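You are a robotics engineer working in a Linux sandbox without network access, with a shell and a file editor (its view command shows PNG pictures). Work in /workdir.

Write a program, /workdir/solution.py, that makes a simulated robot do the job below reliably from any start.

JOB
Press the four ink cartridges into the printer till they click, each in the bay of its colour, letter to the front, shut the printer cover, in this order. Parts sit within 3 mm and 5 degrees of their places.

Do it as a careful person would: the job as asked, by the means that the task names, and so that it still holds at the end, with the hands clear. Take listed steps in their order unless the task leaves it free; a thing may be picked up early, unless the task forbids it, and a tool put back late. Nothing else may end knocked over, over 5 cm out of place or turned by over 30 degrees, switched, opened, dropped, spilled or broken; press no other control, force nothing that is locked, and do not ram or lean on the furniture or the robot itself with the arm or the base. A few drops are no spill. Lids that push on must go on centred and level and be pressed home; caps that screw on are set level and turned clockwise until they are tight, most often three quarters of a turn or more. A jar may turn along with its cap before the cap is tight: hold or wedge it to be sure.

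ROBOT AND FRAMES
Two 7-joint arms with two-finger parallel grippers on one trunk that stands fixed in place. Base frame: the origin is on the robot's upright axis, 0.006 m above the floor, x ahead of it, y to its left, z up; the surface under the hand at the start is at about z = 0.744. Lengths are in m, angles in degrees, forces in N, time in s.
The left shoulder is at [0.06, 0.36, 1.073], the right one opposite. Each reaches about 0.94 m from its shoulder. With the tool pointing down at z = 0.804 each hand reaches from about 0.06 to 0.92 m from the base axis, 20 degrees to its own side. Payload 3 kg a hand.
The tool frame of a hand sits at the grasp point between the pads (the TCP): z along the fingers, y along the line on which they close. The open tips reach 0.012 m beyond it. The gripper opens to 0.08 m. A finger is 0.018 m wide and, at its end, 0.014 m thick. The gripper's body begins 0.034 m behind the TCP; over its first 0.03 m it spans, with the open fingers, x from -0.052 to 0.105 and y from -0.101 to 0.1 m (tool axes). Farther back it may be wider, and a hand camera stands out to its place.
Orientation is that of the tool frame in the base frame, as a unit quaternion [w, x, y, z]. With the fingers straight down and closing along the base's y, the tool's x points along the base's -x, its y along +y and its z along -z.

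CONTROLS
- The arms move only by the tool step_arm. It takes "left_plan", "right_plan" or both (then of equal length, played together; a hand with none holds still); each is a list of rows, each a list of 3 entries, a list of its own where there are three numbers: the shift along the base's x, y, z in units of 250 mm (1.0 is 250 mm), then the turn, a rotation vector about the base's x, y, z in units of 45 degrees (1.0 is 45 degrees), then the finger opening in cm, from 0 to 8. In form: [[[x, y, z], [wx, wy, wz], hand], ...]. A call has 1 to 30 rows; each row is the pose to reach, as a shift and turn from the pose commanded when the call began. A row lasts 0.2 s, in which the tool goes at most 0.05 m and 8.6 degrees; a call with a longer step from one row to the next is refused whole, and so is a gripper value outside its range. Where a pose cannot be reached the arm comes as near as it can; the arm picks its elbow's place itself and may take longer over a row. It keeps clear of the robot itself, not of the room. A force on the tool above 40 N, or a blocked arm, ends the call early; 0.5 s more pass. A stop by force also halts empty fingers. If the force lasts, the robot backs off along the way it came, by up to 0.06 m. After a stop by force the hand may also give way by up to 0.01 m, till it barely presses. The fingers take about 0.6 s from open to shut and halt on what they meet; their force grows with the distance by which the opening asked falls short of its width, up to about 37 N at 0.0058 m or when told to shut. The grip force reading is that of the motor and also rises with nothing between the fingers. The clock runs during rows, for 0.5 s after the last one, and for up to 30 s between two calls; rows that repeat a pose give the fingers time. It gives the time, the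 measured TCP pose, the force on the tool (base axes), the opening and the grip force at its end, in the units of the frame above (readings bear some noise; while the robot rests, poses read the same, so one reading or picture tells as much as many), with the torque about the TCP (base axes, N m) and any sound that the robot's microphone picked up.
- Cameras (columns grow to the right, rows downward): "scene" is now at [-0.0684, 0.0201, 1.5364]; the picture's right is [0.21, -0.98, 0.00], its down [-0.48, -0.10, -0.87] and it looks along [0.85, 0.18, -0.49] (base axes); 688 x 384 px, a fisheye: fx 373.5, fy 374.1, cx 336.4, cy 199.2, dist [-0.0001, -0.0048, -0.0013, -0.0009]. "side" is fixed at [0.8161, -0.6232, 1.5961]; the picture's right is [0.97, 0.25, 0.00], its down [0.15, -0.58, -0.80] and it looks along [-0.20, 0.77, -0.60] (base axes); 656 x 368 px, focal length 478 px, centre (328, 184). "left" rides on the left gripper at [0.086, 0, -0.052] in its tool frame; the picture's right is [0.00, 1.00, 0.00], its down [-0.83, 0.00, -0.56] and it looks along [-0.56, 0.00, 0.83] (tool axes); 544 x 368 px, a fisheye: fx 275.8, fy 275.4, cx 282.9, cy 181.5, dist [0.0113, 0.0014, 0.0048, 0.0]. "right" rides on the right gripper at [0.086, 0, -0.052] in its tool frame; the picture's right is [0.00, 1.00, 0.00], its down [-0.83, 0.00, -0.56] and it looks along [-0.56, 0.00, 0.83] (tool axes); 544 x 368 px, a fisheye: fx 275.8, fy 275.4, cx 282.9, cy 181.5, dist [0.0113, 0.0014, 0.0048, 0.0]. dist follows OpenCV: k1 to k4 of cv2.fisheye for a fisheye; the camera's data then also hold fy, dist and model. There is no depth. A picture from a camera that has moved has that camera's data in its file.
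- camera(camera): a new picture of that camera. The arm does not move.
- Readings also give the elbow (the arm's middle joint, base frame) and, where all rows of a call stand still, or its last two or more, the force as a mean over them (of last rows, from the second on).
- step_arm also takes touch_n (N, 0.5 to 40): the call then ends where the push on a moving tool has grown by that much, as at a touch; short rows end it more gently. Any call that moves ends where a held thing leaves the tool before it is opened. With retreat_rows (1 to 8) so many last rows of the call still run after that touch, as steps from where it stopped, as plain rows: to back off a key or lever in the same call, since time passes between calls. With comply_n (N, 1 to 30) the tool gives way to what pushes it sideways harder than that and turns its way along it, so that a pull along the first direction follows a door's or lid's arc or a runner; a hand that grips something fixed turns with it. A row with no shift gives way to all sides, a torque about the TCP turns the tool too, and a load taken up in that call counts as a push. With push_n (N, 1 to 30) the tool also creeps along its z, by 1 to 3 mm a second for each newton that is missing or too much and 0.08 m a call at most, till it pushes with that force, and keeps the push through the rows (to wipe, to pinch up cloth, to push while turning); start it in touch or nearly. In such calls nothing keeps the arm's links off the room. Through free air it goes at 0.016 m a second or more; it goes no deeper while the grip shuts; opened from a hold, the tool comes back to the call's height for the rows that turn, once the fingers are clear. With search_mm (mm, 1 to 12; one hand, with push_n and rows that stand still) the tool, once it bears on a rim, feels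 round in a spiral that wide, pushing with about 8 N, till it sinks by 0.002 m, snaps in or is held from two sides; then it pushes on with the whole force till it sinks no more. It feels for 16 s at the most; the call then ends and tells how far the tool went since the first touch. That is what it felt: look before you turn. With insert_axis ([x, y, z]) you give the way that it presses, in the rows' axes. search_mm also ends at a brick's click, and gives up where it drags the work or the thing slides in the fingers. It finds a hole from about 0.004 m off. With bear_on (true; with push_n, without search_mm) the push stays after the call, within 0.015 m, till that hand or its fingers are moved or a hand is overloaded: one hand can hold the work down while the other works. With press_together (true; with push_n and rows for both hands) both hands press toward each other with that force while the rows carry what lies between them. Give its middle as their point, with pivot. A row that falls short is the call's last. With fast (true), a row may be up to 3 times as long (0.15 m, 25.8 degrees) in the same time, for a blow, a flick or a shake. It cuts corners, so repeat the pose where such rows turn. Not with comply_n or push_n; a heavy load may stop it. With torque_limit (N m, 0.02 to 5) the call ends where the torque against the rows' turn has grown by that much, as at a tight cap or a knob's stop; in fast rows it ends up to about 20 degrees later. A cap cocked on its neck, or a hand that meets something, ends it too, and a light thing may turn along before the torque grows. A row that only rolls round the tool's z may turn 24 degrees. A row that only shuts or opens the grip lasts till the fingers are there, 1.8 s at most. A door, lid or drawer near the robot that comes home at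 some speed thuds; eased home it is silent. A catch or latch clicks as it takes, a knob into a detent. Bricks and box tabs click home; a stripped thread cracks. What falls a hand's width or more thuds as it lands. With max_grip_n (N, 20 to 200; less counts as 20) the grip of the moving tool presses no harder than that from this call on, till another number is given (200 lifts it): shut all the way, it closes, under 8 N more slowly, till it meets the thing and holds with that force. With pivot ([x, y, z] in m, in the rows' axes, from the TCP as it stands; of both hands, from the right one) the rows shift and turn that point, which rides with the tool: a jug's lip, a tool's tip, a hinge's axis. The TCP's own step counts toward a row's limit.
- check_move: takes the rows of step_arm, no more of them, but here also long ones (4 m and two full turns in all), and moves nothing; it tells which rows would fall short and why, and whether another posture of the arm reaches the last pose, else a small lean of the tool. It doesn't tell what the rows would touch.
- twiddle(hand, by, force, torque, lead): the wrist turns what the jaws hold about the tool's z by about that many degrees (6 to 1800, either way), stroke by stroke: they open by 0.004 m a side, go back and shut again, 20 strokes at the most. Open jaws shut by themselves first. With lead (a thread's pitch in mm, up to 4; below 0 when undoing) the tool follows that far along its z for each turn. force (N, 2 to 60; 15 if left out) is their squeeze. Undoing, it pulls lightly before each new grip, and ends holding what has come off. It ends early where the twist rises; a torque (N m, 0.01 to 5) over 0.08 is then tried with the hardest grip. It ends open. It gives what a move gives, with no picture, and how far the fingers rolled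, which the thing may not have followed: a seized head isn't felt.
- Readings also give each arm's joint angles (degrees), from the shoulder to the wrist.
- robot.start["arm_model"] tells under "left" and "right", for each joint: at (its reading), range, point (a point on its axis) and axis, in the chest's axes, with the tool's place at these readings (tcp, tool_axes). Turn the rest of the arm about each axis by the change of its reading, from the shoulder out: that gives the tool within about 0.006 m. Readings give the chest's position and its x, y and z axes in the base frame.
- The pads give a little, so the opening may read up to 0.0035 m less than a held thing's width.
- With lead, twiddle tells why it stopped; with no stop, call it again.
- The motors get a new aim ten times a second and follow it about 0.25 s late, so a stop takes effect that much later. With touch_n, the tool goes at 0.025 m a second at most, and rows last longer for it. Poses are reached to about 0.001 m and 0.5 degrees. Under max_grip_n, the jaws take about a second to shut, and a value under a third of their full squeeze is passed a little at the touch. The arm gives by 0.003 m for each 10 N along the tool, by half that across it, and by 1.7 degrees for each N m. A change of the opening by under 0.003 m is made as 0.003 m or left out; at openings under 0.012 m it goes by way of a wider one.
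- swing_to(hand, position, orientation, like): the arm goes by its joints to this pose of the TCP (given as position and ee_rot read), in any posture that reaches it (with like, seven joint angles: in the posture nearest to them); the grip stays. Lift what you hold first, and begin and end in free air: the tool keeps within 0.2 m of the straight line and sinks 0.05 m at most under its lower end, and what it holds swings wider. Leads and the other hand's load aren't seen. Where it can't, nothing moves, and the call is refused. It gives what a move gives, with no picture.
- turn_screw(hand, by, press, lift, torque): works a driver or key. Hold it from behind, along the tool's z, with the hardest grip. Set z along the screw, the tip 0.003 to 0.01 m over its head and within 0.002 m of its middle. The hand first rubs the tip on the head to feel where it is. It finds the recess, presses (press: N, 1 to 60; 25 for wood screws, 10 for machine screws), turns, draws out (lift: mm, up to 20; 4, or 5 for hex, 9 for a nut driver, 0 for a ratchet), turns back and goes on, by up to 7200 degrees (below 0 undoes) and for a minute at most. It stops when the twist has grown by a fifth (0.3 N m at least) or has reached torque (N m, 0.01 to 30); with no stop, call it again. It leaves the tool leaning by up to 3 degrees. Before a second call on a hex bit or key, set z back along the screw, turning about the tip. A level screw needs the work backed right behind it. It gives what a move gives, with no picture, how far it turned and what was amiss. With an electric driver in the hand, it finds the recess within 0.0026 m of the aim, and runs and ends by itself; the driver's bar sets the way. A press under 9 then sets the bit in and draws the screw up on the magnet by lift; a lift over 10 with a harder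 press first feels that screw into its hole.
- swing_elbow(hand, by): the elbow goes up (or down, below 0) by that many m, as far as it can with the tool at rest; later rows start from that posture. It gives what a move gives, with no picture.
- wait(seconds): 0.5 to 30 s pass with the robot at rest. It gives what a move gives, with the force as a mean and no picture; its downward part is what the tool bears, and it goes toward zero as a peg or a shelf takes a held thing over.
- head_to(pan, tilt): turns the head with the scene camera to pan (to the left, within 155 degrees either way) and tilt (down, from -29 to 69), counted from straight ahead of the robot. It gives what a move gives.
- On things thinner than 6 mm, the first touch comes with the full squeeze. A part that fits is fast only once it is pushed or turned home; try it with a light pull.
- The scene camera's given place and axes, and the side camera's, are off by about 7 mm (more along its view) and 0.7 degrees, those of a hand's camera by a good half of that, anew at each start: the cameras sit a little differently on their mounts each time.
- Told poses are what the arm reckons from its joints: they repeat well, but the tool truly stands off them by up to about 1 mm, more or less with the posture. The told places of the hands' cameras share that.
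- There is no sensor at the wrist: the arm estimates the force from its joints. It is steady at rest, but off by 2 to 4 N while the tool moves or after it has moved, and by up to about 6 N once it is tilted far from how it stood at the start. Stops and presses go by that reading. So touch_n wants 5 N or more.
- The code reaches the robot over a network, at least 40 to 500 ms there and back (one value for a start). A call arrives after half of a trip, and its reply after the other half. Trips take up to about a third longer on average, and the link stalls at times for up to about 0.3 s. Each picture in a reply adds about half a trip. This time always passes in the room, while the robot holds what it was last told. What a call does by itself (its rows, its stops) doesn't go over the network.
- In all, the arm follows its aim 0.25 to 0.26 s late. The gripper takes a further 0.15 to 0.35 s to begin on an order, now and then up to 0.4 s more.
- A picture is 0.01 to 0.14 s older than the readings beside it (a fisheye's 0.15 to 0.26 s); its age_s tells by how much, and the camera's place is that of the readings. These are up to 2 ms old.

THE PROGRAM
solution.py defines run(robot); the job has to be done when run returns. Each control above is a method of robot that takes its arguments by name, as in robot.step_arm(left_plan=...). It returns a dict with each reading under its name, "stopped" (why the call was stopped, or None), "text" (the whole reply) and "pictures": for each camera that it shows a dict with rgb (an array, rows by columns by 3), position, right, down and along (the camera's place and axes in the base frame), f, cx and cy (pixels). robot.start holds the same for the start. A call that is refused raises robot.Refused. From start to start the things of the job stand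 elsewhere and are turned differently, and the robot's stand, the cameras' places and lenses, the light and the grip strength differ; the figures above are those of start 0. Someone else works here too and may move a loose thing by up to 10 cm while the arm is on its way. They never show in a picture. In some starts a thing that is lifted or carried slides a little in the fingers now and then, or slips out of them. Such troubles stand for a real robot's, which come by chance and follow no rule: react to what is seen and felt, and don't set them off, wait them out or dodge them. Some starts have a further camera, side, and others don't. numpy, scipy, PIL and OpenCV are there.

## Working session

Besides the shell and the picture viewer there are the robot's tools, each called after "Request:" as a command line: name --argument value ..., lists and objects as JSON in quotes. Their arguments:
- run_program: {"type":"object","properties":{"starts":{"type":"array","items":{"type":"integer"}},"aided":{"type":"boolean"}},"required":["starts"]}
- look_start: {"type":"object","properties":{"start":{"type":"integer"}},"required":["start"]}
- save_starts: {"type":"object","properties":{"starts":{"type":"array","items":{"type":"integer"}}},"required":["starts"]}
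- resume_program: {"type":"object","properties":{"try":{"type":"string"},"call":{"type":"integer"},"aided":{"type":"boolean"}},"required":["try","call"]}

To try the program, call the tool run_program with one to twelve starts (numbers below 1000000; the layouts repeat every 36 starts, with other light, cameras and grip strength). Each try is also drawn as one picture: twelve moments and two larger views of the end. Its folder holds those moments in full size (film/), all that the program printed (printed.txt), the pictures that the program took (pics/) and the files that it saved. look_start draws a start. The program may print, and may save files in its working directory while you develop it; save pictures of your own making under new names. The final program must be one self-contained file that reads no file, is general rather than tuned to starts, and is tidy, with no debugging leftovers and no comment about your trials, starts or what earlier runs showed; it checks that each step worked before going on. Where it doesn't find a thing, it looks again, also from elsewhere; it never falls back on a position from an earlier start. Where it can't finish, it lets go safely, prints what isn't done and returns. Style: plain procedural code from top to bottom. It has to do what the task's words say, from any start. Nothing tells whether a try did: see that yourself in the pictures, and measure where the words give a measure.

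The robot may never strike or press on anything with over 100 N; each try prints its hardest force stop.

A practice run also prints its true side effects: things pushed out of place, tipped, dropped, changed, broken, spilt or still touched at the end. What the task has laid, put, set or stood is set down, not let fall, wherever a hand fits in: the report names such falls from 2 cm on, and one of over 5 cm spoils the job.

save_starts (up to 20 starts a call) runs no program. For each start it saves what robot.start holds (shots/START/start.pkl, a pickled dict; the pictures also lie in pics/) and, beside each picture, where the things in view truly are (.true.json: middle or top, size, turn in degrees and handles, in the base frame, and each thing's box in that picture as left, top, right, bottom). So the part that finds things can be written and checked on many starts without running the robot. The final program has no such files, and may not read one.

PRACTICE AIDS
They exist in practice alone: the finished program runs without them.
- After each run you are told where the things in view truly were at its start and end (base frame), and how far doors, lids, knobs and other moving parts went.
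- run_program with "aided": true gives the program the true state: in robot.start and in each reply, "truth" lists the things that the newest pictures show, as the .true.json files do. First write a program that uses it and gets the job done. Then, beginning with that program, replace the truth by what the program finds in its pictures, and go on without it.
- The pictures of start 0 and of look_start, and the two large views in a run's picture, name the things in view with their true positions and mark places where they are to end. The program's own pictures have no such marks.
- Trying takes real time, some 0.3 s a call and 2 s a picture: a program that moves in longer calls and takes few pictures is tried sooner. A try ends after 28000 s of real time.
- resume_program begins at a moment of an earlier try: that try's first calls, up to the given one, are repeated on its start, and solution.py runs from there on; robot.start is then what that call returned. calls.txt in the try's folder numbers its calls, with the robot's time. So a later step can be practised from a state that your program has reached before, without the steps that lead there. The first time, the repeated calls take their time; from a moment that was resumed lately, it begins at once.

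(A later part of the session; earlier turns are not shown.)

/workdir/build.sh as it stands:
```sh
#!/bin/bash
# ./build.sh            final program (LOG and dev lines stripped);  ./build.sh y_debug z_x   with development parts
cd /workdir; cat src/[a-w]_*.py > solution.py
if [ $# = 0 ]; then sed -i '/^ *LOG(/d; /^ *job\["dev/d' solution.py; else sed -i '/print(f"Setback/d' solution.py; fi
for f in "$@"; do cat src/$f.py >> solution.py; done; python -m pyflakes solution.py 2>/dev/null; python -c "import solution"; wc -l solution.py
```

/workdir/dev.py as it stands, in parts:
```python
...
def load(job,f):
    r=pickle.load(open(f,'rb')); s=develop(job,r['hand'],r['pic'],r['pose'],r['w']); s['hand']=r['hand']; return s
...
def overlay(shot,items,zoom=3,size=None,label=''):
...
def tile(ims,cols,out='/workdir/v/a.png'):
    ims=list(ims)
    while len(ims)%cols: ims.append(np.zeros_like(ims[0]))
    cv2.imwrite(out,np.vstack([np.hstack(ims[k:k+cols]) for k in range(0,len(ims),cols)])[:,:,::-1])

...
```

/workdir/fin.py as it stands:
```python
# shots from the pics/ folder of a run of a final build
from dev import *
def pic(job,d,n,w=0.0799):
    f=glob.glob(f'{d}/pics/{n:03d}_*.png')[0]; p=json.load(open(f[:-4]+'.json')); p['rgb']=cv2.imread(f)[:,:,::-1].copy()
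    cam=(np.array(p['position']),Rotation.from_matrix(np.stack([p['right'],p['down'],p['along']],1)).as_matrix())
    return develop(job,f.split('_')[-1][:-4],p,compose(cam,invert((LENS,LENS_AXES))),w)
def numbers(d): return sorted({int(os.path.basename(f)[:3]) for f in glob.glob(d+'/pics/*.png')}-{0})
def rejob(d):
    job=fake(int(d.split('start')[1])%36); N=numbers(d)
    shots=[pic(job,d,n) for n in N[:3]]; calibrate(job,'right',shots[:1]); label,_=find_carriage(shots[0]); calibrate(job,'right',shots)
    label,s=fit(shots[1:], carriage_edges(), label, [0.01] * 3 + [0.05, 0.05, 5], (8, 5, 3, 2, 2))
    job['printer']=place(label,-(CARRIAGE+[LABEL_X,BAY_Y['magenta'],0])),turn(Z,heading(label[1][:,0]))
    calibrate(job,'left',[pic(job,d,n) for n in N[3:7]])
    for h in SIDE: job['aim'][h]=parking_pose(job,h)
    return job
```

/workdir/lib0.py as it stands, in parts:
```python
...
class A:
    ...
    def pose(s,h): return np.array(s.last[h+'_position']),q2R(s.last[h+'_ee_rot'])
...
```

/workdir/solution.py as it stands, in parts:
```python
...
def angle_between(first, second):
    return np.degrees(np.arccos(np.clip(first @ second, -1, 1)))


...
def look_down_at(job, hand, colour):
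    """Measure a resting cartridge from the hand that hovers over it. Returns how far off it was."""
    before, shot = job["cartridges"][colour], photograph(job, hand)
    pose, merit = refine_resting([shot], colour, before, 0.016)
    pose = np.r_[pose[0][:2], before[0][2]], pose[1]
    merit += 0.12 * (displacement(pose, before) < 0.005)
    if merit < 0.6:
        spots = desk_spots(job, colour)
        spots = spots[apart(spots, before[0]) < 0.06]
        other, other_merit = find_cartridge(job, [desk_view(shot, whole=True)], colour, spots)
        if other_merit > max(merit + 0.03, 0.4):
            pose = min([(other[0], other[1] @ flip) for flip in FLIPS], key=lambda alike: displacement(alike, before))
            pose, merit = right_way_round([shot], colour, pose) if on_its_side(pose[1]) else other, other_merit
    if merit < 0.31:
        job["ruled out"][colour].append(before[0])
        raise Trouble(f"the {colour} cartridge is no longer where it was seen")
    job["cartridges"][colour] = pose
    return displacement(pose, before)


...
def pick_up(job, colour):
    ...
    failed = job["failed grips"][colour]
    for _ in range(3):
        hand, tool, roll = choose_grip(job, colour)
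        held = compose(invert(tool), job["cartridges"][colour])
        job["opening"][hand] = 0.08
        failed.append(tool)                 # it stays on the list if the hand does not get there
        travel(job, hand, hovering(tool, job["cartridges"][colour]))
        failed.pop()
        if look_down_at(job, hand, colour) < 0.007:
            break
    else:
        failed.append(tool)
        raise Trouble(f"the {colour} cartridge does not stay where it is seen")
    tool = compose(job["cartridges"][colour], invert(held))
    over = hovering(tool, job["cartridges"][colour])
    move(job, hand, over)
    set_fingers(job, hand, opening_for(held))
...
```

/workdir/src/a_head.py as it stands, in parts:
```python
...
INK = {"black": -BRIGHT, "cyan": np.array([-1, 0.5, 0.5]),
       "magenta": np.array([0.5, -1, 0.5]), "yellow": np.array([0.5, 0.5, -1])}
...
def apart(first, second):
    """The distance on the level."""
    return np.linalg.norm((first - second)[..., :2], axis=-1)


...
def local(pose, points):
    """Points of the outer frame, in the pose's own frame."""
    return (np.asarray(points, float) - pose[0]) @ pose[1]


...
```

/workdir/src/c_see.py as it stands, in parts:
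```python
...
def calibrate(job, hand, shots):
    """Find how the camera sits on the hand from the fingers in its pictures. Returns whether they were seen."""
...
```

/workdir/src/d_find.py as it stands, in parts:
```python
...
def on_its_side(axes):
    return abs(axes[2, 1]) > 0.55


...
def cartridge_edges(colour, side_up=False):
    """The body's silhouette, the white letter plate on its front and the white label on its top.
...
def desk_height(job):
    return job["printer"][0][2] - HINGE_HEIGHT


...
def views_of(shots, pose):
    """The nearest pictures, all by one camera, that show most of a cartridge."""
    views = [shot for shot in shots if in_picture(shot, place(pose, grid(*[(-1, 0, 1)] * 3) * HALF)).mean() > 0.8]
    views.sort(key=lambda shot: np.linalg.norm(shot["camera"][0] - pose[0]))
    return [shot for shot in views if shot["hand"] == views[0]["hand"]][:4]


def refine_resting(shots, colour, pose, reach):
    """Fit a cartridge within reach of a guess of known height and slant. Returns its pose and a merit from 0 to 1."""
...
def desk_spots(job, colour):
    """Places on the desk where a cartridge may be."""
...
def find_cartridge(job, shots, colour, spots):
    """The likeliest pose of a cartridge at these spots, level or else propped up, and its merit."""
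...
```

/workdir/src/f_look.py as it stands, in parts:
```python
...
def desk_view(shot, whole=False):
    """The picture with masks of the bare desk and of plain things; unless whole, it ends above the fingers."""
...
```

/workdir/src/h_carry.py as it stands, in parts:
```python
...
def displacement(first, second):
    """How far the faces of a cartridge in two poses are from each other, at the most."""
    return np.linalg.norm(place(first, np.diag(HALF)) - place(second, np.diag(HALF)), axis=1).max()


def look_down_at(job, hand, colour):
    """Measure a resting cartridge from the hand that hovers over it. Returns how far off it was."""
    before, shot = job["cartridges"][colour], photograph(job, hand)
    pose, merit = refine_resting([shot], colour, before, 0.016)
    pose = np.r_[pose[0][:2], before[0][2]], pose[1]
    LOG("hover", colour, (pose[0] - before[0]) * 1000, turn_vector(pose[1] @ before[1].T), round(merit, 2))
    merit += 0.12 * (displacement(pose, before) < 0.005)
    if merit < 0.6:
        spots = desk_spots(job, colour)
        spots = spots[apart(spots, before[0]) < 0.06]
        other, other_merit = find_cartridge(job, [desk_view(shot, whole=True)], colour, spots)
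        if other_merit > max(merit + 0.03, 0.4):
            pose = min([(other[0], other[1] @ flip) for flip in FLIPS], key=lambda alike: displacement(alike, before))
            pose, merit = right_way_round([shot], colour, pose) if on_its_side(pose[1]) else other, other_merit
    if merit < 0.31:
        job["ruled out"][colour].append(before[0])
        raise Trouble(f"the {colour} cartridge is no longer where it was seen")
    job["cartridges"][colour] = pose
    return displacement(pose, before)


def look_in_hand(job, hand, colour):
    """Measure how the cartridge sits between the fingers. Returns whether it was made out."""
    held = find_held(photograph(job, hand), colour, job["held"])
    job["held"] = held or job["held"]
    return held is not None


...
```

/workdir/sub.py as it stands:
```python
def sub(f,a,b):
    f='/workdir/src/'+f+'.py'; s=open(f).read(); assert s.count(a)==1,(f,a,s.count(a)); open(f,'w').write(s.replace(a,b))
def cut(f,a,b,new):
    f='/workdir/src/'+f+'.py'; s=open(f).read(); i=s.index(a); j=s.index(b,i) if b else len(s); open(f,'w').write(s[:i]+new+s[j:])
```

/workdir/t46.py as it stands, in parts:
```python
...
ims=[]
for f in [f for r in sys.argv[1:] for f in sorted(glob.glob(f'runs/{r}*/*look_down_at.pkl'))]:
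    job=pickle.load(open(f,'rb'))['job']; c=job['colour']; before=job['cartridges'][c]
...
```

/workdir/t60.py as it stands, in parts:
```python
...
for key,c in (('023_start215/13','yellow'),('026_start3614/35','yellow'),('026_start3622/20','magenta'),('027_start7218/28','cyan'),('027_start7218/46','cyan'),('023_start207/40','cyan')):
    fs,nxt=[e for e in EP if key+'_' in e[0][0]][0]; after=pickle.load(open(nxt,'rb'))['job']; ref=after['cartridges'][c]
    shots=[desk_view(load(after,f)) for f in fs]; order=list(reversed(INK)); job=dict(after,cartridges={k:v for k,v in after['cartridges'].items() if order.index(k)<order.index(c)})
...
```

```bash
cd /workdir; cat > t63.py <<'E'
from fin import *
import dev
d='runs/031_start340791'; job=rejob(d); N=numbers(d); k=N.index(215); c='yellow'
raw=[pic(job,d,n) for n in N[k-4:k]]; m0=job['mount']['left']; print(calibrate(job,'left',raw),1000*(job['mount']['left'][0]-m0[0]))
shots=[desk_view(s) for s in raw]; ims=[]
rr=dev.refine_resting
def spy(sh,c,p,r):
    q,m=rr(sh,c,p,r)
    if m>0.35: print('   reach',r,round(m,2),1000*local(job['printer'],q[0]),q[1][2],len(views_of(sh,q)))
    return q,m
dev.refine_resting=spy
p,m=find_cartridge(job,shots,c,desk_spots(job,c)); print('found',m,p[1][2])
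ims+=[overlay(s,[(p,cartridge_edges(c,True))],4,(400,400)) for s in views_of(shots,p)]
job['cartridges'][c]=p; sh=pic(job,d,215); dev.photograph=lambda j,h:sh; print(look_down_at(job,'left',c)); p=job['cartridges'][c]; print(p[1][2])
ims+=[overlay(sh,[(p,cartridge_edges(c,True))],3,(400,400))]
tile(ims,3)
E
python t63.py
```

```text
True [ 0.05 -0.02 -0.06]
   reach 0.005 0.53 [-271.77  244.14 -131.31] [-0. -1. -0.] 1
   reach 0.005 0.53 [-271.74  244.19 -131.3 ] [-0. -1. -0.] 1
   reach 0.0025 0.64 [-271.39  242.58 -131.13] [-0.24 -0.9   0.36] 1
   reach 0.0025 0.65 [-271.23  242.51 -131.22] [-0.27 -0.89  0.36] 1
   reach 0.0025 0.71 [-271.3   245.89 -127.5 ] [-0.17 -0.96 -0.25] 1
   reach 0.0025 0.64 [-271.22  242.46 -131.38] [-0.27 -0.89  0.36] 1
   reach 0.0025 0.42 [-276.73  250.43 -104.07] [ 0.18 -0.85 -0.49] 1
   reach 0.0025 0.56 [-278.02  252.64  -93.63] [0.12 0.81 0.57] 1
   reach 0.0025 0.76 [-271.92  246.97 -123.13] [-0.17 -0.94 -0.29] 1
   reach 0.0025 0.54 [-273.29  244.21 -120.5 ] [0.11 0.84 0.53] 1
   reach 0.0025 0.46 [-276.29  246.99 -105.98] [ 0.25 -0.76 -0.6 ] 1
found 0.6431694125455073 [-0.17 -0.94 -0.29]
   reach 0.016 0.5 [-271.9   246.16 -125.55] [ 0.18 -0.94  0.29] 1
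   reach 0.005 0.75 [-270.25  246.33 -131.3 ] [-0. -1.  0.] 1
   reach 0.005 0.37 [-267.19  252.16 -131.29] [ 0. -1. -0.] 1
   reach 0.005 0.75 [-270.23  246.32 -131.32] [-0. -1. -0.] 1
0.00889701848673366
[-0. -1.  0.]
```

View /workdir/v/a.png

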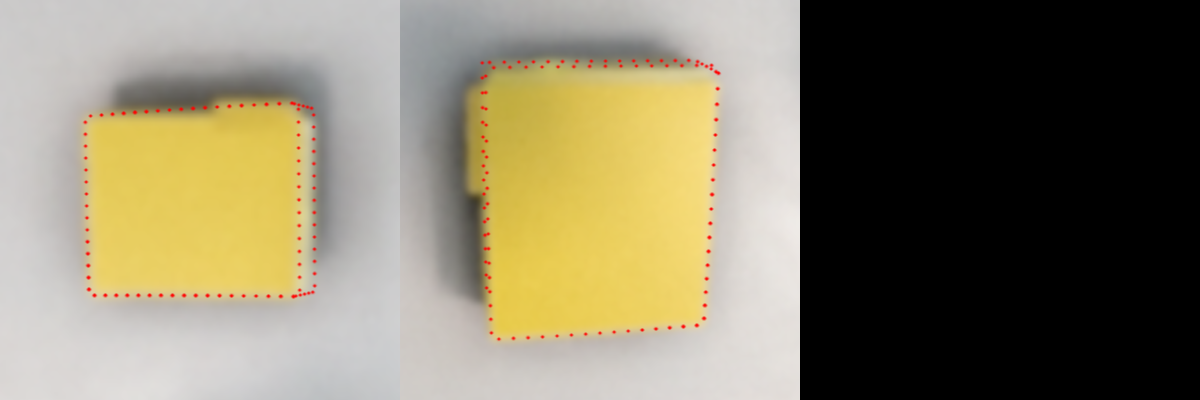

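```bash
cd /workdir && grep -n "merit < 0.6:" -B6 src/h_carry.py; cat > t64.py <<'E'
from dev import *
import dev
src=open('src/h_carry.py').read(); i=src.index('def look_down_at'); f=src[i:src.index('def look_in_hand')]
exec(f.replace('def look_down_at','def new_look').replace('if merit < 0.6:','if merit < 0.6 or np.abs(pose[1][2]).max() < 0.99:'),dev.__dict__)
ims=[]; n=0
for f in sorted(x for r in ('017','018','019','021','022','023','025','026','027') for x in glob.glob(f'runs/{r}*/*look_down_at.pkl'))[int(sys.argv[1])::2]:
    r=pickle.load(open(f,'rb')); job=r['job']
    if not job['cartridges']: continue
    c=min(job['cartridges'],key=lambda c:apart(job['cartridges'][c][0],r['pose'][0])); before=job['cartridges'][c]
    if np.abs(before[1][2]).max()>=0.99: continue
    sh=load(job,f); dev.photograph=lambda j,h:sh; out=[]; n+=1
    for g in (look_down_at,dev.new_look):
        j=dict(job,cartridges=dict(job['cartridges'])); j['ruled out']={k:[] for k in INK}
        try: g(j,r['hand'],c); out.append(j['cartridges'][c])
        except Trouble: out.append(None)
        if out[0] is None: break
    if out[0] is not None and (out[1] is None or displacement(*out)>0.002):
        print(f,c,out[0][1][2],out[1] and out[1][1][2],flush=True)
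        ims+=[overlay(sh,[(q,cartridge_edges(c,on_its_side(q[1])))],2,(300,280),l+f[5:20]) for q,l in zip(out,('old ','new '))]
print(n); pickle.dump(ims,open(f'v/i{sys.argv[1]}.pkl','wb'))
E
export OMP_NUM_THREADS=1 OPENBLAS_NUM_THREADS=1; (python t64.py 0 > v/o1.txt 2>&1 &  python t64.py 1 > v/o2.txt 2>&1; wait); cat v/o1.txt v/o2.txt; python -c "
from dev import *
I=sum([pickle.load(open(f'v/i{k}.pkl','rb')) for k in (0,1)],[]); print(len(I)); I and tile(I,4)"
```

```text
11-    """Measure a resting cartridge from the hand that hovers over it. Returns how far off it was."""
12-    before, shot = job["cartridges"][colour], photograph(job, hand)
13-    pose, merit = refine_resting([shot], colour, before, 0.016)
14-    pose = np.r_[pose[0][:2], before[0][2]], pose[1]
15-    LOG("hover", colour, (pose[0] - before[0]) * 1000, turn_vector(pose[1] @ before[1].T), round(merit, 2))
16-    merit += 0.12 * (displacement(pose, before) < 0.005)
17:    if merit < 0.6:
17
19
0
```

```bash
cd /workdir && cat > t65.py <<'E'
from fin import *
import dev
src=open('src/h_carry.py').read(); f=src[src.index('def look_down_at'):src.index('def look_in_hand')]
exec(f.replace('def look_down_at','def new_look').replace('if merit < 0.6:','if merit < 0.6 or np.abs(pose[1][2]).max() < 0.99:'),dev.__dict__)
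d='runs/031_start340791'; job=rejob(d); N=numbers(d); k=N.index(215); c='yellow'
shots=[desk_view(pic(job,d,n)) for n in N[k-4:k]]; rr=dev.refine_resting; C=[]
def spy(sh,c,p,r):
    q,m=rr(sh,c,p,r)
    if m>0.6: C.append(q)
    return q,m
dev.refine_resting=spy
for off in (0,0.001,0.002,0.003): find_cartridge(job,shots,c,desk_spots(job,c)+[off,-off,0])
dev.refine_resting=rr; sh=pic(job,d,215); dev.photograph=lambda j,h:sh
for p in C:
    out=[round(refine_resting([sh],c,p,0.016)[1],2)]
    for g in (look_down_at,dev.new_look):
        job['cartridges'][c]=p; out+=[round(1000*g(job,'left',c),1),'level' if abs(job['cartridges'][c][1][2,1])>.99 else 'TILTED']
    print(p[1][2],round(1000*(p[0][2]-desk_height(job))),*out)
E
python t65.py
```

```text
[-0.23 -0.9   0.36] 8 0.47 10.2 level 10.2 level
[-0.17 -0.95 -0.25] 12 0.54 4.9 level 4.9 level
[-0.27 -0.89  0.36] 8 0.43 10.1 level 10.1 level
[-0.19 -0.94 -0.27] 18 0.51 1.4 TILTED 11.3 level
[-0.17 -0.94 -0.29] 16 0.49 8.7 level 8.7 level
[-0.22 -0.92  0.34] 8 0.46 9.6 level 9.6 level
[-0.15 -0.94 -0.32] 17 0.52 10.1 level 10.1 level
[-0.22 -0.93 -0.28] 15 0.66 0.9 TILTED 0.9 TILTED
[-0.15 -0.94 -0.32] 17 0.52 9.9 level 9.9 level
[-0.09 -0.93 -0.36] 25 0.45 19.0 level 19.0 level
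[-0.18 -0.94 -0.3 ] 15 0.52 8.4 level 8.4 level
[-0.17 -0.95 -0.25] 12 0.53 4.7 level 4.7 level
[-0.19 -0.95 -0.25] 12 0.66 1.0 TILTED 1.0 TILTED
[-0.18 -0.94 -0.29] 15 0.51 8.6 level 8.6 level
[-0.13 -0.95 -0.28] 13 0.56 6.4 level 6.4 level
[-0.05 -0.99 -0.11] 8 0.73 1.1 level 1.1 level
[-0.25 -0.93 -0.27] 16 0.59 1.2 TILTED 9.5 level
[-0.16 -0.94 -0.31] 16 0.49 8.6 level 8.6 level
[-0.2  -0.95 -0.24] 11 0.66 1.0 TILTED 1.0 TILTED
[-0.25 -0.93 -0.26] 16 0.58 1.1 TILTED 8.8 level
[-0.12 -0.95 -0.27] 13 0.55 5.6 level 5.6 level
[-0.2  -0.95 -0.24] 11 0.67 1.0 TILTED 1.0 TILTED
[-0.12 -0.95 -0.27] 13 0.54 5.5 level 5.5 level
[-0.23 -0.92 -0.33] 22 0.48 15.6 level 15.6 level
```

```bash
cd /workdir && sed -i "s/< 0.99:'),dev.__dict__)/< 0.99:').replace('max(merit + 0.03, 0.4)','np.clip(merit + 0.03, 0.4, 0.7)'),dev.__dict__)/" t64.py t65.py; export OMP_NUM_THREADS=1 OPENBLAS_NUM_THREADS=1; python t65.py | awk '{print $NF}' | sort | uniq -c; (python t64.py 0 > v/o1.txt 2>&1 &  python t64.py 1 > v/o2.txt 2>&1; wait); cat v/o1.txt v/o2.txt; python -c "
from dev import *
I=sum([pickle.load(open(f'v/i{k}.pkl','rb')) for k in (0,1)],[]); print(len(I)); I and tile(I,4)"
```

```text
     24 level
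17
runs/019_start173/41_look_down_at.pkl black [ 0.01 -0.92  0.39] [ 0.   -0.91  0.41]
19
2
```

```bash
cd /workdir && python - <<'E'
from sub import *
sub('h_carry','''    """Measure a resting cartridge from the hand that hovers over it. Returns how far off it was."""
''','''    """Measure a resting cartridge from the hand that hovers over it. Returns whether it was about as expected.

    If it fits poorly or seems to lie at a slant, it is sought afresh.
    """
''')
sub('h_carry','    if merit < 0.6:\n','    if merit < 0.6 or np.abs(pose[1][2]).max() < 0.99:\n')
sub('h_carry','max(merit + 0.03, 0.4)','np.clip(merit + 0.03, 0.4, 0.7)')
sub('h_carry','    return displacement(pose, before)\n','    return displacement(pose, before) < 0.007 and angle_between(pose[1][2], before[1][2]) < 9\n')
sub('h_carry','if look_down_at(job, hand, colour) < 0.007:','if look_down_at(job, hand, colour):')
E
./build.sh && grep -n 'LOG\|"dev' solution.py; awk 'length>120' solution.py | wc -l; diff solution.py keep/final_031.py; md5sum solution.py; cp solution.py keep/final_035.py; cp -r src keep/src_035
```

```text
1365 solution.py
0
1062,1065c1062
<     """Measure a resting cartridge from the hand that hovers over it. Returns whether it was about as expected.
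< 
<     If it fits poorly or seems to lie at a slant, it is sought afresh.
<     """
---
>     """Measure a resting cartridge from the hand that hovers over it. Returns how far off it was."""
1070c1067
<     if merit < 0.6 or np.abs(pose[1][2]).max() < 0.99:
---
>     if merit < 0.6:
1074c1071
<         if other_merit > np.clip(merit + 0.03, 0.4, 0.7):
---
>         if other_merit > max(merit + 0.03, 0.4):
1081c1078
<     return displacement(pose, before) < 0.007 and angle_between(pose[1][2], before[1][2]) < 9
---
>     return displacement(pose, before)
1107c1104
<         if look_down_at(job, hand, colour):
---
>         if look_down_at(job, hand, colour) < 0.007:
135694a8fdbda75c227aa8c3cbbb0543  solution.py
```

Request:
run_program --starts '[981246,239961,435374,740976,337301,525849,757491,805263,242454,620162,970621,931085]'

```text
start 981246: the program ran to its end; ended at 421 s after 197 calls; force stops 0; side effects: none; picture: runs/035_start981246/film.png
truly, at the start (base frame, m): ink cartridge middle [0.567, 0.181, 0.785], turned 112.0 degrees; ink cartridge middle [0.595, 0.114, 0.785], turned 112.0 degrees; ink cartridge middle [0.584, 0.149, 0.785], turned -68.0 degrees; ink cartridge middle [0.557, 0.215, 0.785], turned -68.0 degrees; printer cover middle [0.833, -0.111, 0.96], turned to 120.0 degrees (shut 0.0, open 125.0)
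truly, at the end (base frame, m): ink cartridge middle [0.724, -0.111, 0.853], turned -96.0 degrees; ink cartridge middle [0.721, -0.137, 0.853], turned -96.0 degrees; ink cartridge middle [0.718, -0.162, 0.852], turned -96.0 degrees; ink cartridge middle [0.715, -0.188, 0.852], turned -97.0 degrees; printer cover middle [0.719, -0.098, 0.89], turned to -0.0 degrees (shut 0.0, open 125.0); yellow plug middle [0.668, 0.444, 0.759], turned 174.0 degrees; blue plug middle [0.741, 0.42, 0.759], turned 174.0 degrees; green plug middle [0.695, 0.355, 0.757], turned 174.0 degrees
truly, parts that move: printer cover turns from 0 (shut) to 125 (open) degrees: 120 at the start, -0 to 120.6 on the way, -0 at the end; end desk cable flap turns from 0 (shut) to 95 (open) degrees: -0 at the start, -0 to -0 on the way, -0 at the end
Done.

start 239961: the program ran to its end; ended at 425 s after 212 calls; force stops 0; side effects: none; picture: runs/035_start239961/film.png
truly, at the start (base frame, m): ink cartridge middle [0.664, 0.068, 0.776], turned 94.0 degrees; ink cartridge middle [0.668, -0.003, 0.776], turned 94.0 degrees; ink cartridge middle [0.801, -0.048, 0.771], turned 53.0 degrees; ink cartridge middle [0.664, 0.105, 0.776], turned -86.0 degrees; printer cover middle [0.758, -0.284, 0.955], turned to 111.5 degrees (shut 0.0, open 125.0)
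truly, at the end (base frame, m): ink cartridge middle [0.66, -0.273, 0.843], turned -103.0 degrees; ink cartridge middle [0.654, -0.298, 0.843], turned -103.0 degrees; ink cartridge middle [0.648, -0.324, 0.843], turned -103.0 degrees; ink cartridge middle [0.642, -0.349, 0.843], turned -103.0 degrees; printer cover middle [0.656, -0.26, 0.88], turned to 0.0 degrees (shut 0.0, open 125.0); inkjet printer middle [0.703, -0.271, 0.81], turned -103.0 degrees
truly, parts that move: printer cover turns from 0 (shut) to 125 (open) degrees: 111.5 at the start, 0 to 111.9 on the way, 0 at the end; end desk cable flap turns from 0 (shut) to 95 (open) degrees: -0 at the start, -0 to -0 on the way, -0 at the end
Done.

start 435374: the program ran to its end; ended at 403 s after 180 calls; force stops 0; side effects: none; picture: runs/035_start435374/film.png
truly, at the start (base frame, m): ink cartridge middle [0.671, 0.068, 0.774], turned 98.0 degrees; ink cartridge middle [0.681, -0.003, 0.774], turned 98.0 degrees; ink cartridge middle [0.679, 0.033, 0.774], turned -82.0 degrees; ink cartridge middle [0.669, 0.105, 0.774], turned -82.0 degrees; printer cover middle [0.79, -0.265, 0.949], turned to 120.0 degrees (shut 0.0, open 125.0)
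truly, at the end (base frame, m): ink cartridge middle [0.681, -0.255, 0.841], turned -101.0 degrees; ink cartridge middle [0.676, -0.281, 0.841], turned -101.0 degrees; ink cartridge middle [0.671, -0.306, 0.841], turned -101.0 degrees; ink cartridge middle [0.666, -0.332, 0.841], turned -101.0 degrees; printer cover middle [0.677, -0.242, 0.878], turned to -0.0 degrees (shut 0.0, open 125.0); inkjet printer middle [0.724, -0.252, 0.808], turned -101.0 degrees
truly, parts that move: printer cover turns from 0 (shut) to 125 (open) degrees: 120 at the start, -0 to 120.7 on the way, -0 at the end; end desk cable flap turns from 0 (shut) to 95 (open) degrees: -0 at the start, -0 to -0 on the way, -0 at the end
Done.

start 740976: the program ran to its end; ended at 467 s after 231 calls; force stops 0; side effects: none; picture: runs/035_start740976/film.png
truly, at the start (base frame, m): ink cartridge middle [0.625, 0.187, 0.78], turned 61.0 degrees; ink cartridge middle [0.591, 0.124, 0.78], turned 61.0 degrees; ink cartridge middle [0.611, 0.154, 0.78], turned -119.0 degrees; ink cartridge middle [0.645, 0.217, 0.78], turned -119.0 degrees; printer cover middle [0.792, -0.128, 0.959], turned to 112.9 degrees (shut 0.0, open 125.0)
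truly, at the end (base frame, m): ink cartridge middle [0.693, -0.146, 0.847], turned -86.0 degrees; ink cartridge middle [0.695, -0.172, 0.847], turned -87.0 degrees; ink cartridge middle [0.696, -0.198, 0.847], turned -86.0 degrees; ink cartridge middle [0.698, -0.224, 0.847], turned -86.0 degrees; printer cover middle [0.686, -0.135, 0.884], turned to -0.0 degrees (shut 0.0, open 125.0); blue plug middle [0.616, 0.379, 0.753], turned -176.0 degrees; yellow plug middle [0.539, 0.389, 0.753], turned -176.0 degrees
truly, parts that move: printer cover turns from 0 (shut) to 125 (open) degrees: 112.9 at the start, -0 to 113.3 on the way, -0 at the end; end desk cable flap turns from 0 (shut) to 95 (open) degrees: -0 at the start, -0 to -0 on the way, -0 at the end
Setback: the yellow cartridge slipped out of the fingers.
Setback: the yellow cartridge slipped out of the fingers.
Done.

start 337301: the program ran to its end; ended at 516 s after 238 calls; force stops 0; side effects: none; picture: runs/035_start337301/film.png
truly, at the start (base frame, m): ink cartridge middle [0.698, 0.174, 0.778], turned 117.0 degrees; ink cartridge middle [0.731, 0.11, 0.778], turned 117.0 degrees; ink cartridge middle [0.717, 0.143, 0.778], turned -63.0 degrees; ink cartridge middle [0.684, 0.208, 0.778], turned -63.0 degrees; printer cover middle [0.81, -0.153, 0.958], turned to 109.5 degrees (shut 0.0, open 125.0)
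truly, at the end (base frame, m): ink cartridge middle [0.715, -0.168, 0.845], turned -88.0 degrees; ink cartridge middle [0.715, -0.194, 0.845], turned -89.0 degrees; ink cartridge middle [0.716, -0.22, 0.845], turned -89.0 degrees; ink cartridge middle [0.717, -0.246, 0.845], turned -89.0 degrees; printer cover middle [0.708, -0.156, 0.882], turned to -0.0 degrees (shut 0.0, open 125.0); yellow plug middle [0.583, 0.374, 0.751], turned -179.0 degrees; blue plug middle [0.66, 0.361, 0.751], turned -179.0 degrees
truly, parts that move: printer cover turns from 0 (shut) to 125 (open) degrees: 109.5 at the start, -0 to 110.2 on the way, -0 at the end; end desk cable flap turns from 0 (shut) to 95 (open) degrees: 7.7 at the start, 7.7 to 7.7 on the way, 7.7 at the end
Done.

start 525849: the program ran to its end; ended at 637 s after 302 calls; force stops 0; side effects: none; picture: runs/035_start525849/film.png
truly, at the start (base frame, m): ink cartridge middle [0.688, -0.034, 0.786], turned 67.0 degrees; ink cartridge middle [0.66, -0.1, 0.786], turned 67.0 degrees; ink cartridge middle [0.677, -0.069, 0.786], turned -113.0 degrees; ink cartridge middle [0.706, -0.003, 0.786], turned -113.0 degrees; printer cover middle [0.757, -0.349, 0.964], turned to 114.1 degrees (shut 0.0, open 125.0)
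truly, at the end (base frame, m): ink cartridge middle [0.655, -0.344, 0.853], turned -100.0 degrees; ink cartridge middle [0.651, -0.369, 0.853], turned -100.0 degrees; ink cartridge middle [0.646, -0.395, 0.854], turned -100.0 degrees; ink cartridge middle [0.642, -0.42, 0.853], turned -100.0 degrees; printer cover middle [0.651, -0.331, 0.89], turned to -0.0 degrees (shut 0.0, open 125.0); inkjet printer middle [0.698, -0.339, 0.82], turned -100.0 degrees
truly, parts that move: printer cover turns from 0 (shut) to 125 (open) degrees: 114.1 at the start, -0 to 114.7 on the way, -0 at the end; end desk cable flap turns from 0 (shut) to 95 (open) degrees: -0 at the start, -0 to -0 on the way, -0 at the end
Setback: the black cartridge slipped out of the fingers.
Setback: the cyan cartridge slipped out of the fingers.
Setback: the cyan cartridge slipped out of the fingers.
Done.

start 757491: the program ran to its end; ended at 422 s after 196 calls; force stops 0; side effects: none; picture: runs/035_start757491/film.png
truly, at the start (base frame, m): ink cartridge middle [0.674, 0.083, 0.774], turned 85.0 degrees; ink cartridge middle [0.667, 0.012, 0.774], turned 85.0 degrees; ink cartridge middle [0.674, 0.047, 0.774], turned -95.0 degrees; ink cartridge middle [0.68, 0.119, 0.774], turned -95.0 degrees; printer cover middle [0.745, -0.259, 0.948], turned to 120.0 degrees (shut 0.0, open 125.0)
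truly, at the end (base frame, m): ink cartridge middle [0.635, -0.255, 0.841], turned -98.0 degrees; ink cartridge middle [0.631, -0.281, 0.841], turned -98.0 degrees; ink cartridge middle [0.628, -0.307, 0.841], turned -98.0 degrees; ink cartridge middle [0.624, -0.332, 0.841], turned -99.0 degrees; printer cover middle [0.631, -0.242, 0.878], turned to -0.0 degrees (shut 0.0, open 125.0); inkjet printer middle [0.678, -0.249, 0.808], turned -99.0 degrees
truly, parts that move: printer cover turns from 0 (shut) to 125 (open) degrees: 120 at the start, -0 to 120.8 on the way, -0 at the end; end desk cable flap turns from 0 (shut) to 95 (open) degrees: -0 at the start, -0 to -0 on the way, -0 at the end
Done.

start 805263: the program ran to its end; ended at 342 s after 161 calls; force stops 0; side effects: none; picture: runs/035_start805263/film.png
truly, at the start (base frame, m): ink cartridge middle [0.674, 0.084, 0.774], turned 85.0 degrees; ink cartridge middle [0.667, 0.012, 0.774], turned 85.0 degrees; ink cartridge middle [0.674, 0.048, 0.774], turned -95.0 degrees; ink cartridge middle [0.68, 0.119, 0.774], turned -95.0 degrees; printer cover middle [0.745, -0.259, 0.948], turned to 120.0 degrees (shut 0.0, open 125.0)
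truly, at the end (base frame, m): ink cartridge middle [0.635, -0.255, 0.841], turned -98.0 degrees; ink cartridge middle [0.632, -0.281, 0.841], turned -99.0 degrees; ink cartridge middle [0.628, -0.306, 0.841], turned -99.0 degrees; ink cartridge middle [0.624, -0.332, 0.841], turned -99.0 degrees; printer cover middle [0.631, -0.242, 0.878], turned to -0.0 degrees (shut 0.0, open 125.0); inkjet printer middle [0.678, -0.249, 0.808], turned -98.0 degrees
truly, parts that move: printer cover turns from 0 (shut) to 125 (open) degrees: 120 at the start, -0 to 120.6 on the way, -0 at the end; end desk cable flap turns from 0 (shut) to 95 (open) degrees: -0 at the start, -0 to -0 on the way, -0 at the end
Done.

start 242454: the program ran to its end; ended at 410 s after 192 calls; force stops 0; side effects: none; picture: runs/035_start242454/film.png
truly, at the start (base frame, m): ink cartridge middle [0.567, 0.181, 0.785], turned 112.0 degrees; ink cartridge middle [0.595, 0.115, 0.785], turned 112.0 degrees; ink cartridge middle [0.584, 0.149, 0.785], turned -68.0 degrees; ink cartridge middle [0.556, 0.216, 0.785], turned -68.0 degrees; printer cover middle [0.833, -0.111, 0.96], turned to 120.0 degrees (shut 0.0, open 125.0)
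truly, at the end (base frame, m): ink cartridge middle [0.724, -0.111, 0.853], turned -97.0 degrees; ink cartridge middle [0.721, -0.136, 0.852], turned -96.0 degrees; ink cartridge middle [0.718, -0.162, 0.853], turned -97.0 degrees; ink cartridge middle [0.715, -0.188, 0.853], turned -96.0 degrees; printer cover middle [0.719, -0.098, 0.89], turned to -0.0 degrees (shut 0.0, open 125.0); yellow plug middle [0.668, 0.444, 0.759], turned 174.0 degrees; blue plug middle [0.741, 0.42, 0.759], turned 174.0 degrees
truly, parts that move: printer cover turns from 0 (shut) to 125 (open) degrees: 120 at the start, -0 to 120.6 on the way, -0 at the end; end desk cable flap turns from 0 (shut) to 95 (open) degrees: -0 at the start, -0 to -0 on the way, -0 at the end
Done.

start 620162: the program ran to its end; ended at 343 s after 184 calls; force stops 0; side effects: none; picture: runs/035_start620162/film.png
truly, at the start (base frame, m): ink cartridge middle [0.671, 0.068, 0.774], turned 98.0 degrees; ink cartridge middle [0.681, -0.003, 0.774], turned 98.0 degrees; ink cartridge middle [0.679, 0.033, 0.774], turned -82.0 degrees; ink cartridge middle [0.669, 0.104, 0.774], turned -82.0 degrees; printer cover middle [0.79, -0.265, 0.949], turned to 120.0 degrees (shut 0.0, open 125.0)
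truly, at the end (base frame, m): ink cartridge middle [0.681, -0.255, 0.842], turned -101.0 degrees; ink cartridge middle [0.676, -0.281, 0.841], turned -102.0 degrees; ink cartridge middle [0.671, -0.306, 0.841], turned -101.0 degrees; ink cartridge middle [0.666, -0.332, 0.842], turned -102.0 degrees; printer cover middle [0.677, -0.242, 0.878], turned to -0.0 degrees (shut 0.0, open 125.0); inkjet printer middle [0.724, -0.252, 0.808], turned -101.0 degrees
truly, parts that move: printer cover turns from 0 (shut) to 125 (open) degrees: 120 at the start, -0 to 120.6 on the way, -0 at the end; end desk cable flap turns from 0 (shut) to 95 (open) degrees: -0 at the start, -0 to -0 on the way, -0 at the end
Done.

start 970621: the program ran to its end; ended at 575 s after 272 calls; force stops 0; side effects: none; picture: runs/035_start970621/film.png
truly, at the start (base frame, m): ink cartridge middle [0.705, 0.159, 0.775], turned 128.0 degrees; ink cartridge middle [0.749, 0.102, 0.775], turned 128.0 degrees; ink cartridge middle [0.73, 0.132, 0.775], turned -52.0 degrees; ink cartridge middle [0.686, 0.189, 0.775], turned -52.0 degrees; printer cover middle [0.822, -0.125, 0.952], turned to 116.2 degrees (shut 0.0, open 125.0)
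truly, at the end (base frame, m): ink cartridge middle [0.722, -0.155, 0.843], turned -80.0 degrees; ink cartridge middle [0.726, -0.181, 0.842], turned -81.0 degrees; ink cartridge middle [0.731, -0.206, 0.842], turned -81.0 degrees; ink cartridge middle [0.735, -0.232, 0.843], turned -81.0 degrees; printer cover middle [0.714, -0.144, 0.88], turned to -0.0 degrees (shut 0.0, open 125.0); blue plug middle [0.59, 0.36, 0.748], turned -170.0 degrees
truly, parts that move: printer cover turns from 0 (shut) to 125 (open) degrees: 116.2 at the start, -0 to 116.8 on the way, -0 at the end; end desk cable flap turns from 0 (shut) to 95 (open) degrees: -0 at the start, -0 to -0 on the way, -0 at the end
Setback: the magenta cartridge slipped out of the fingers.
Setback: the cyan cartridge slipped out of the fingers.
Setback: the cyan cartridge is no longer where it was seen.
Done.

start 931085: the program ran to its end; ended at 747 s after 316 calls; force stops 0; side effects: none; picture: runs/035_start931085/film.png
truly, at the start (base frame, m): ink cartridge middle [0.698, 0.174, 0.778], turned 117.0 degrees; ink cartridge middle [0.731, 0.11, 0.778], turned 117.0 degrees; ink cartridge middle [0.717, 0.144, 0.778], turned -63.0 degrees; ink cartridge middle [0.684, 0.208, 0.778], turned -63.0 degrees; printer cover middle [0.81, -0.153, 0.958], turned to 109.5 degrees (shut 0.0, open 125.0)
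truly, at the end (base frame, m): ink cartridge middle [0.715, -0.167, 0.845], turned -89.0 degrees; ink cartridge middle [0.715, -0.193, 0.845], turned -89.0 degrees; ink cartridge middle [0.716, -0.219, 0.845], turned -89.0 degrees; ink cartridge middle [0.717, -0.245, 0.845], turned -89.0 degrees; printer cover middle [0.708, -0.156, 0.882], turned to -0.0 degrees (shut 0.0, open 125.0); yellow plug middle [0.583, 0.374, 0.751], turned -179.0 degrees; blue plug middle [0.659, 0.361, 0.751], turned -179.0 degrees
truly, parts that move: printer cover turns from 0 (shut) to 125 (open) degrees: 109.5 at the start, -0 to 110 on the way, -0 at the end; end desk cable flap turns from 0 (shut) to 95 (open) degrees: 7.7 at the start, 7.7 to 7.7 on the way, 7.7 at the end
Setback: the black cartridge slipped out of the fingers.
Setback: the black cartridge slipped out of the fingers.
Setback: the cyan cartridge slipped out of the fingers.
Setback: the black cartridge slipped out of the fingers.
Setback: the black cartridge slipped out of the fingers.
Done.
```

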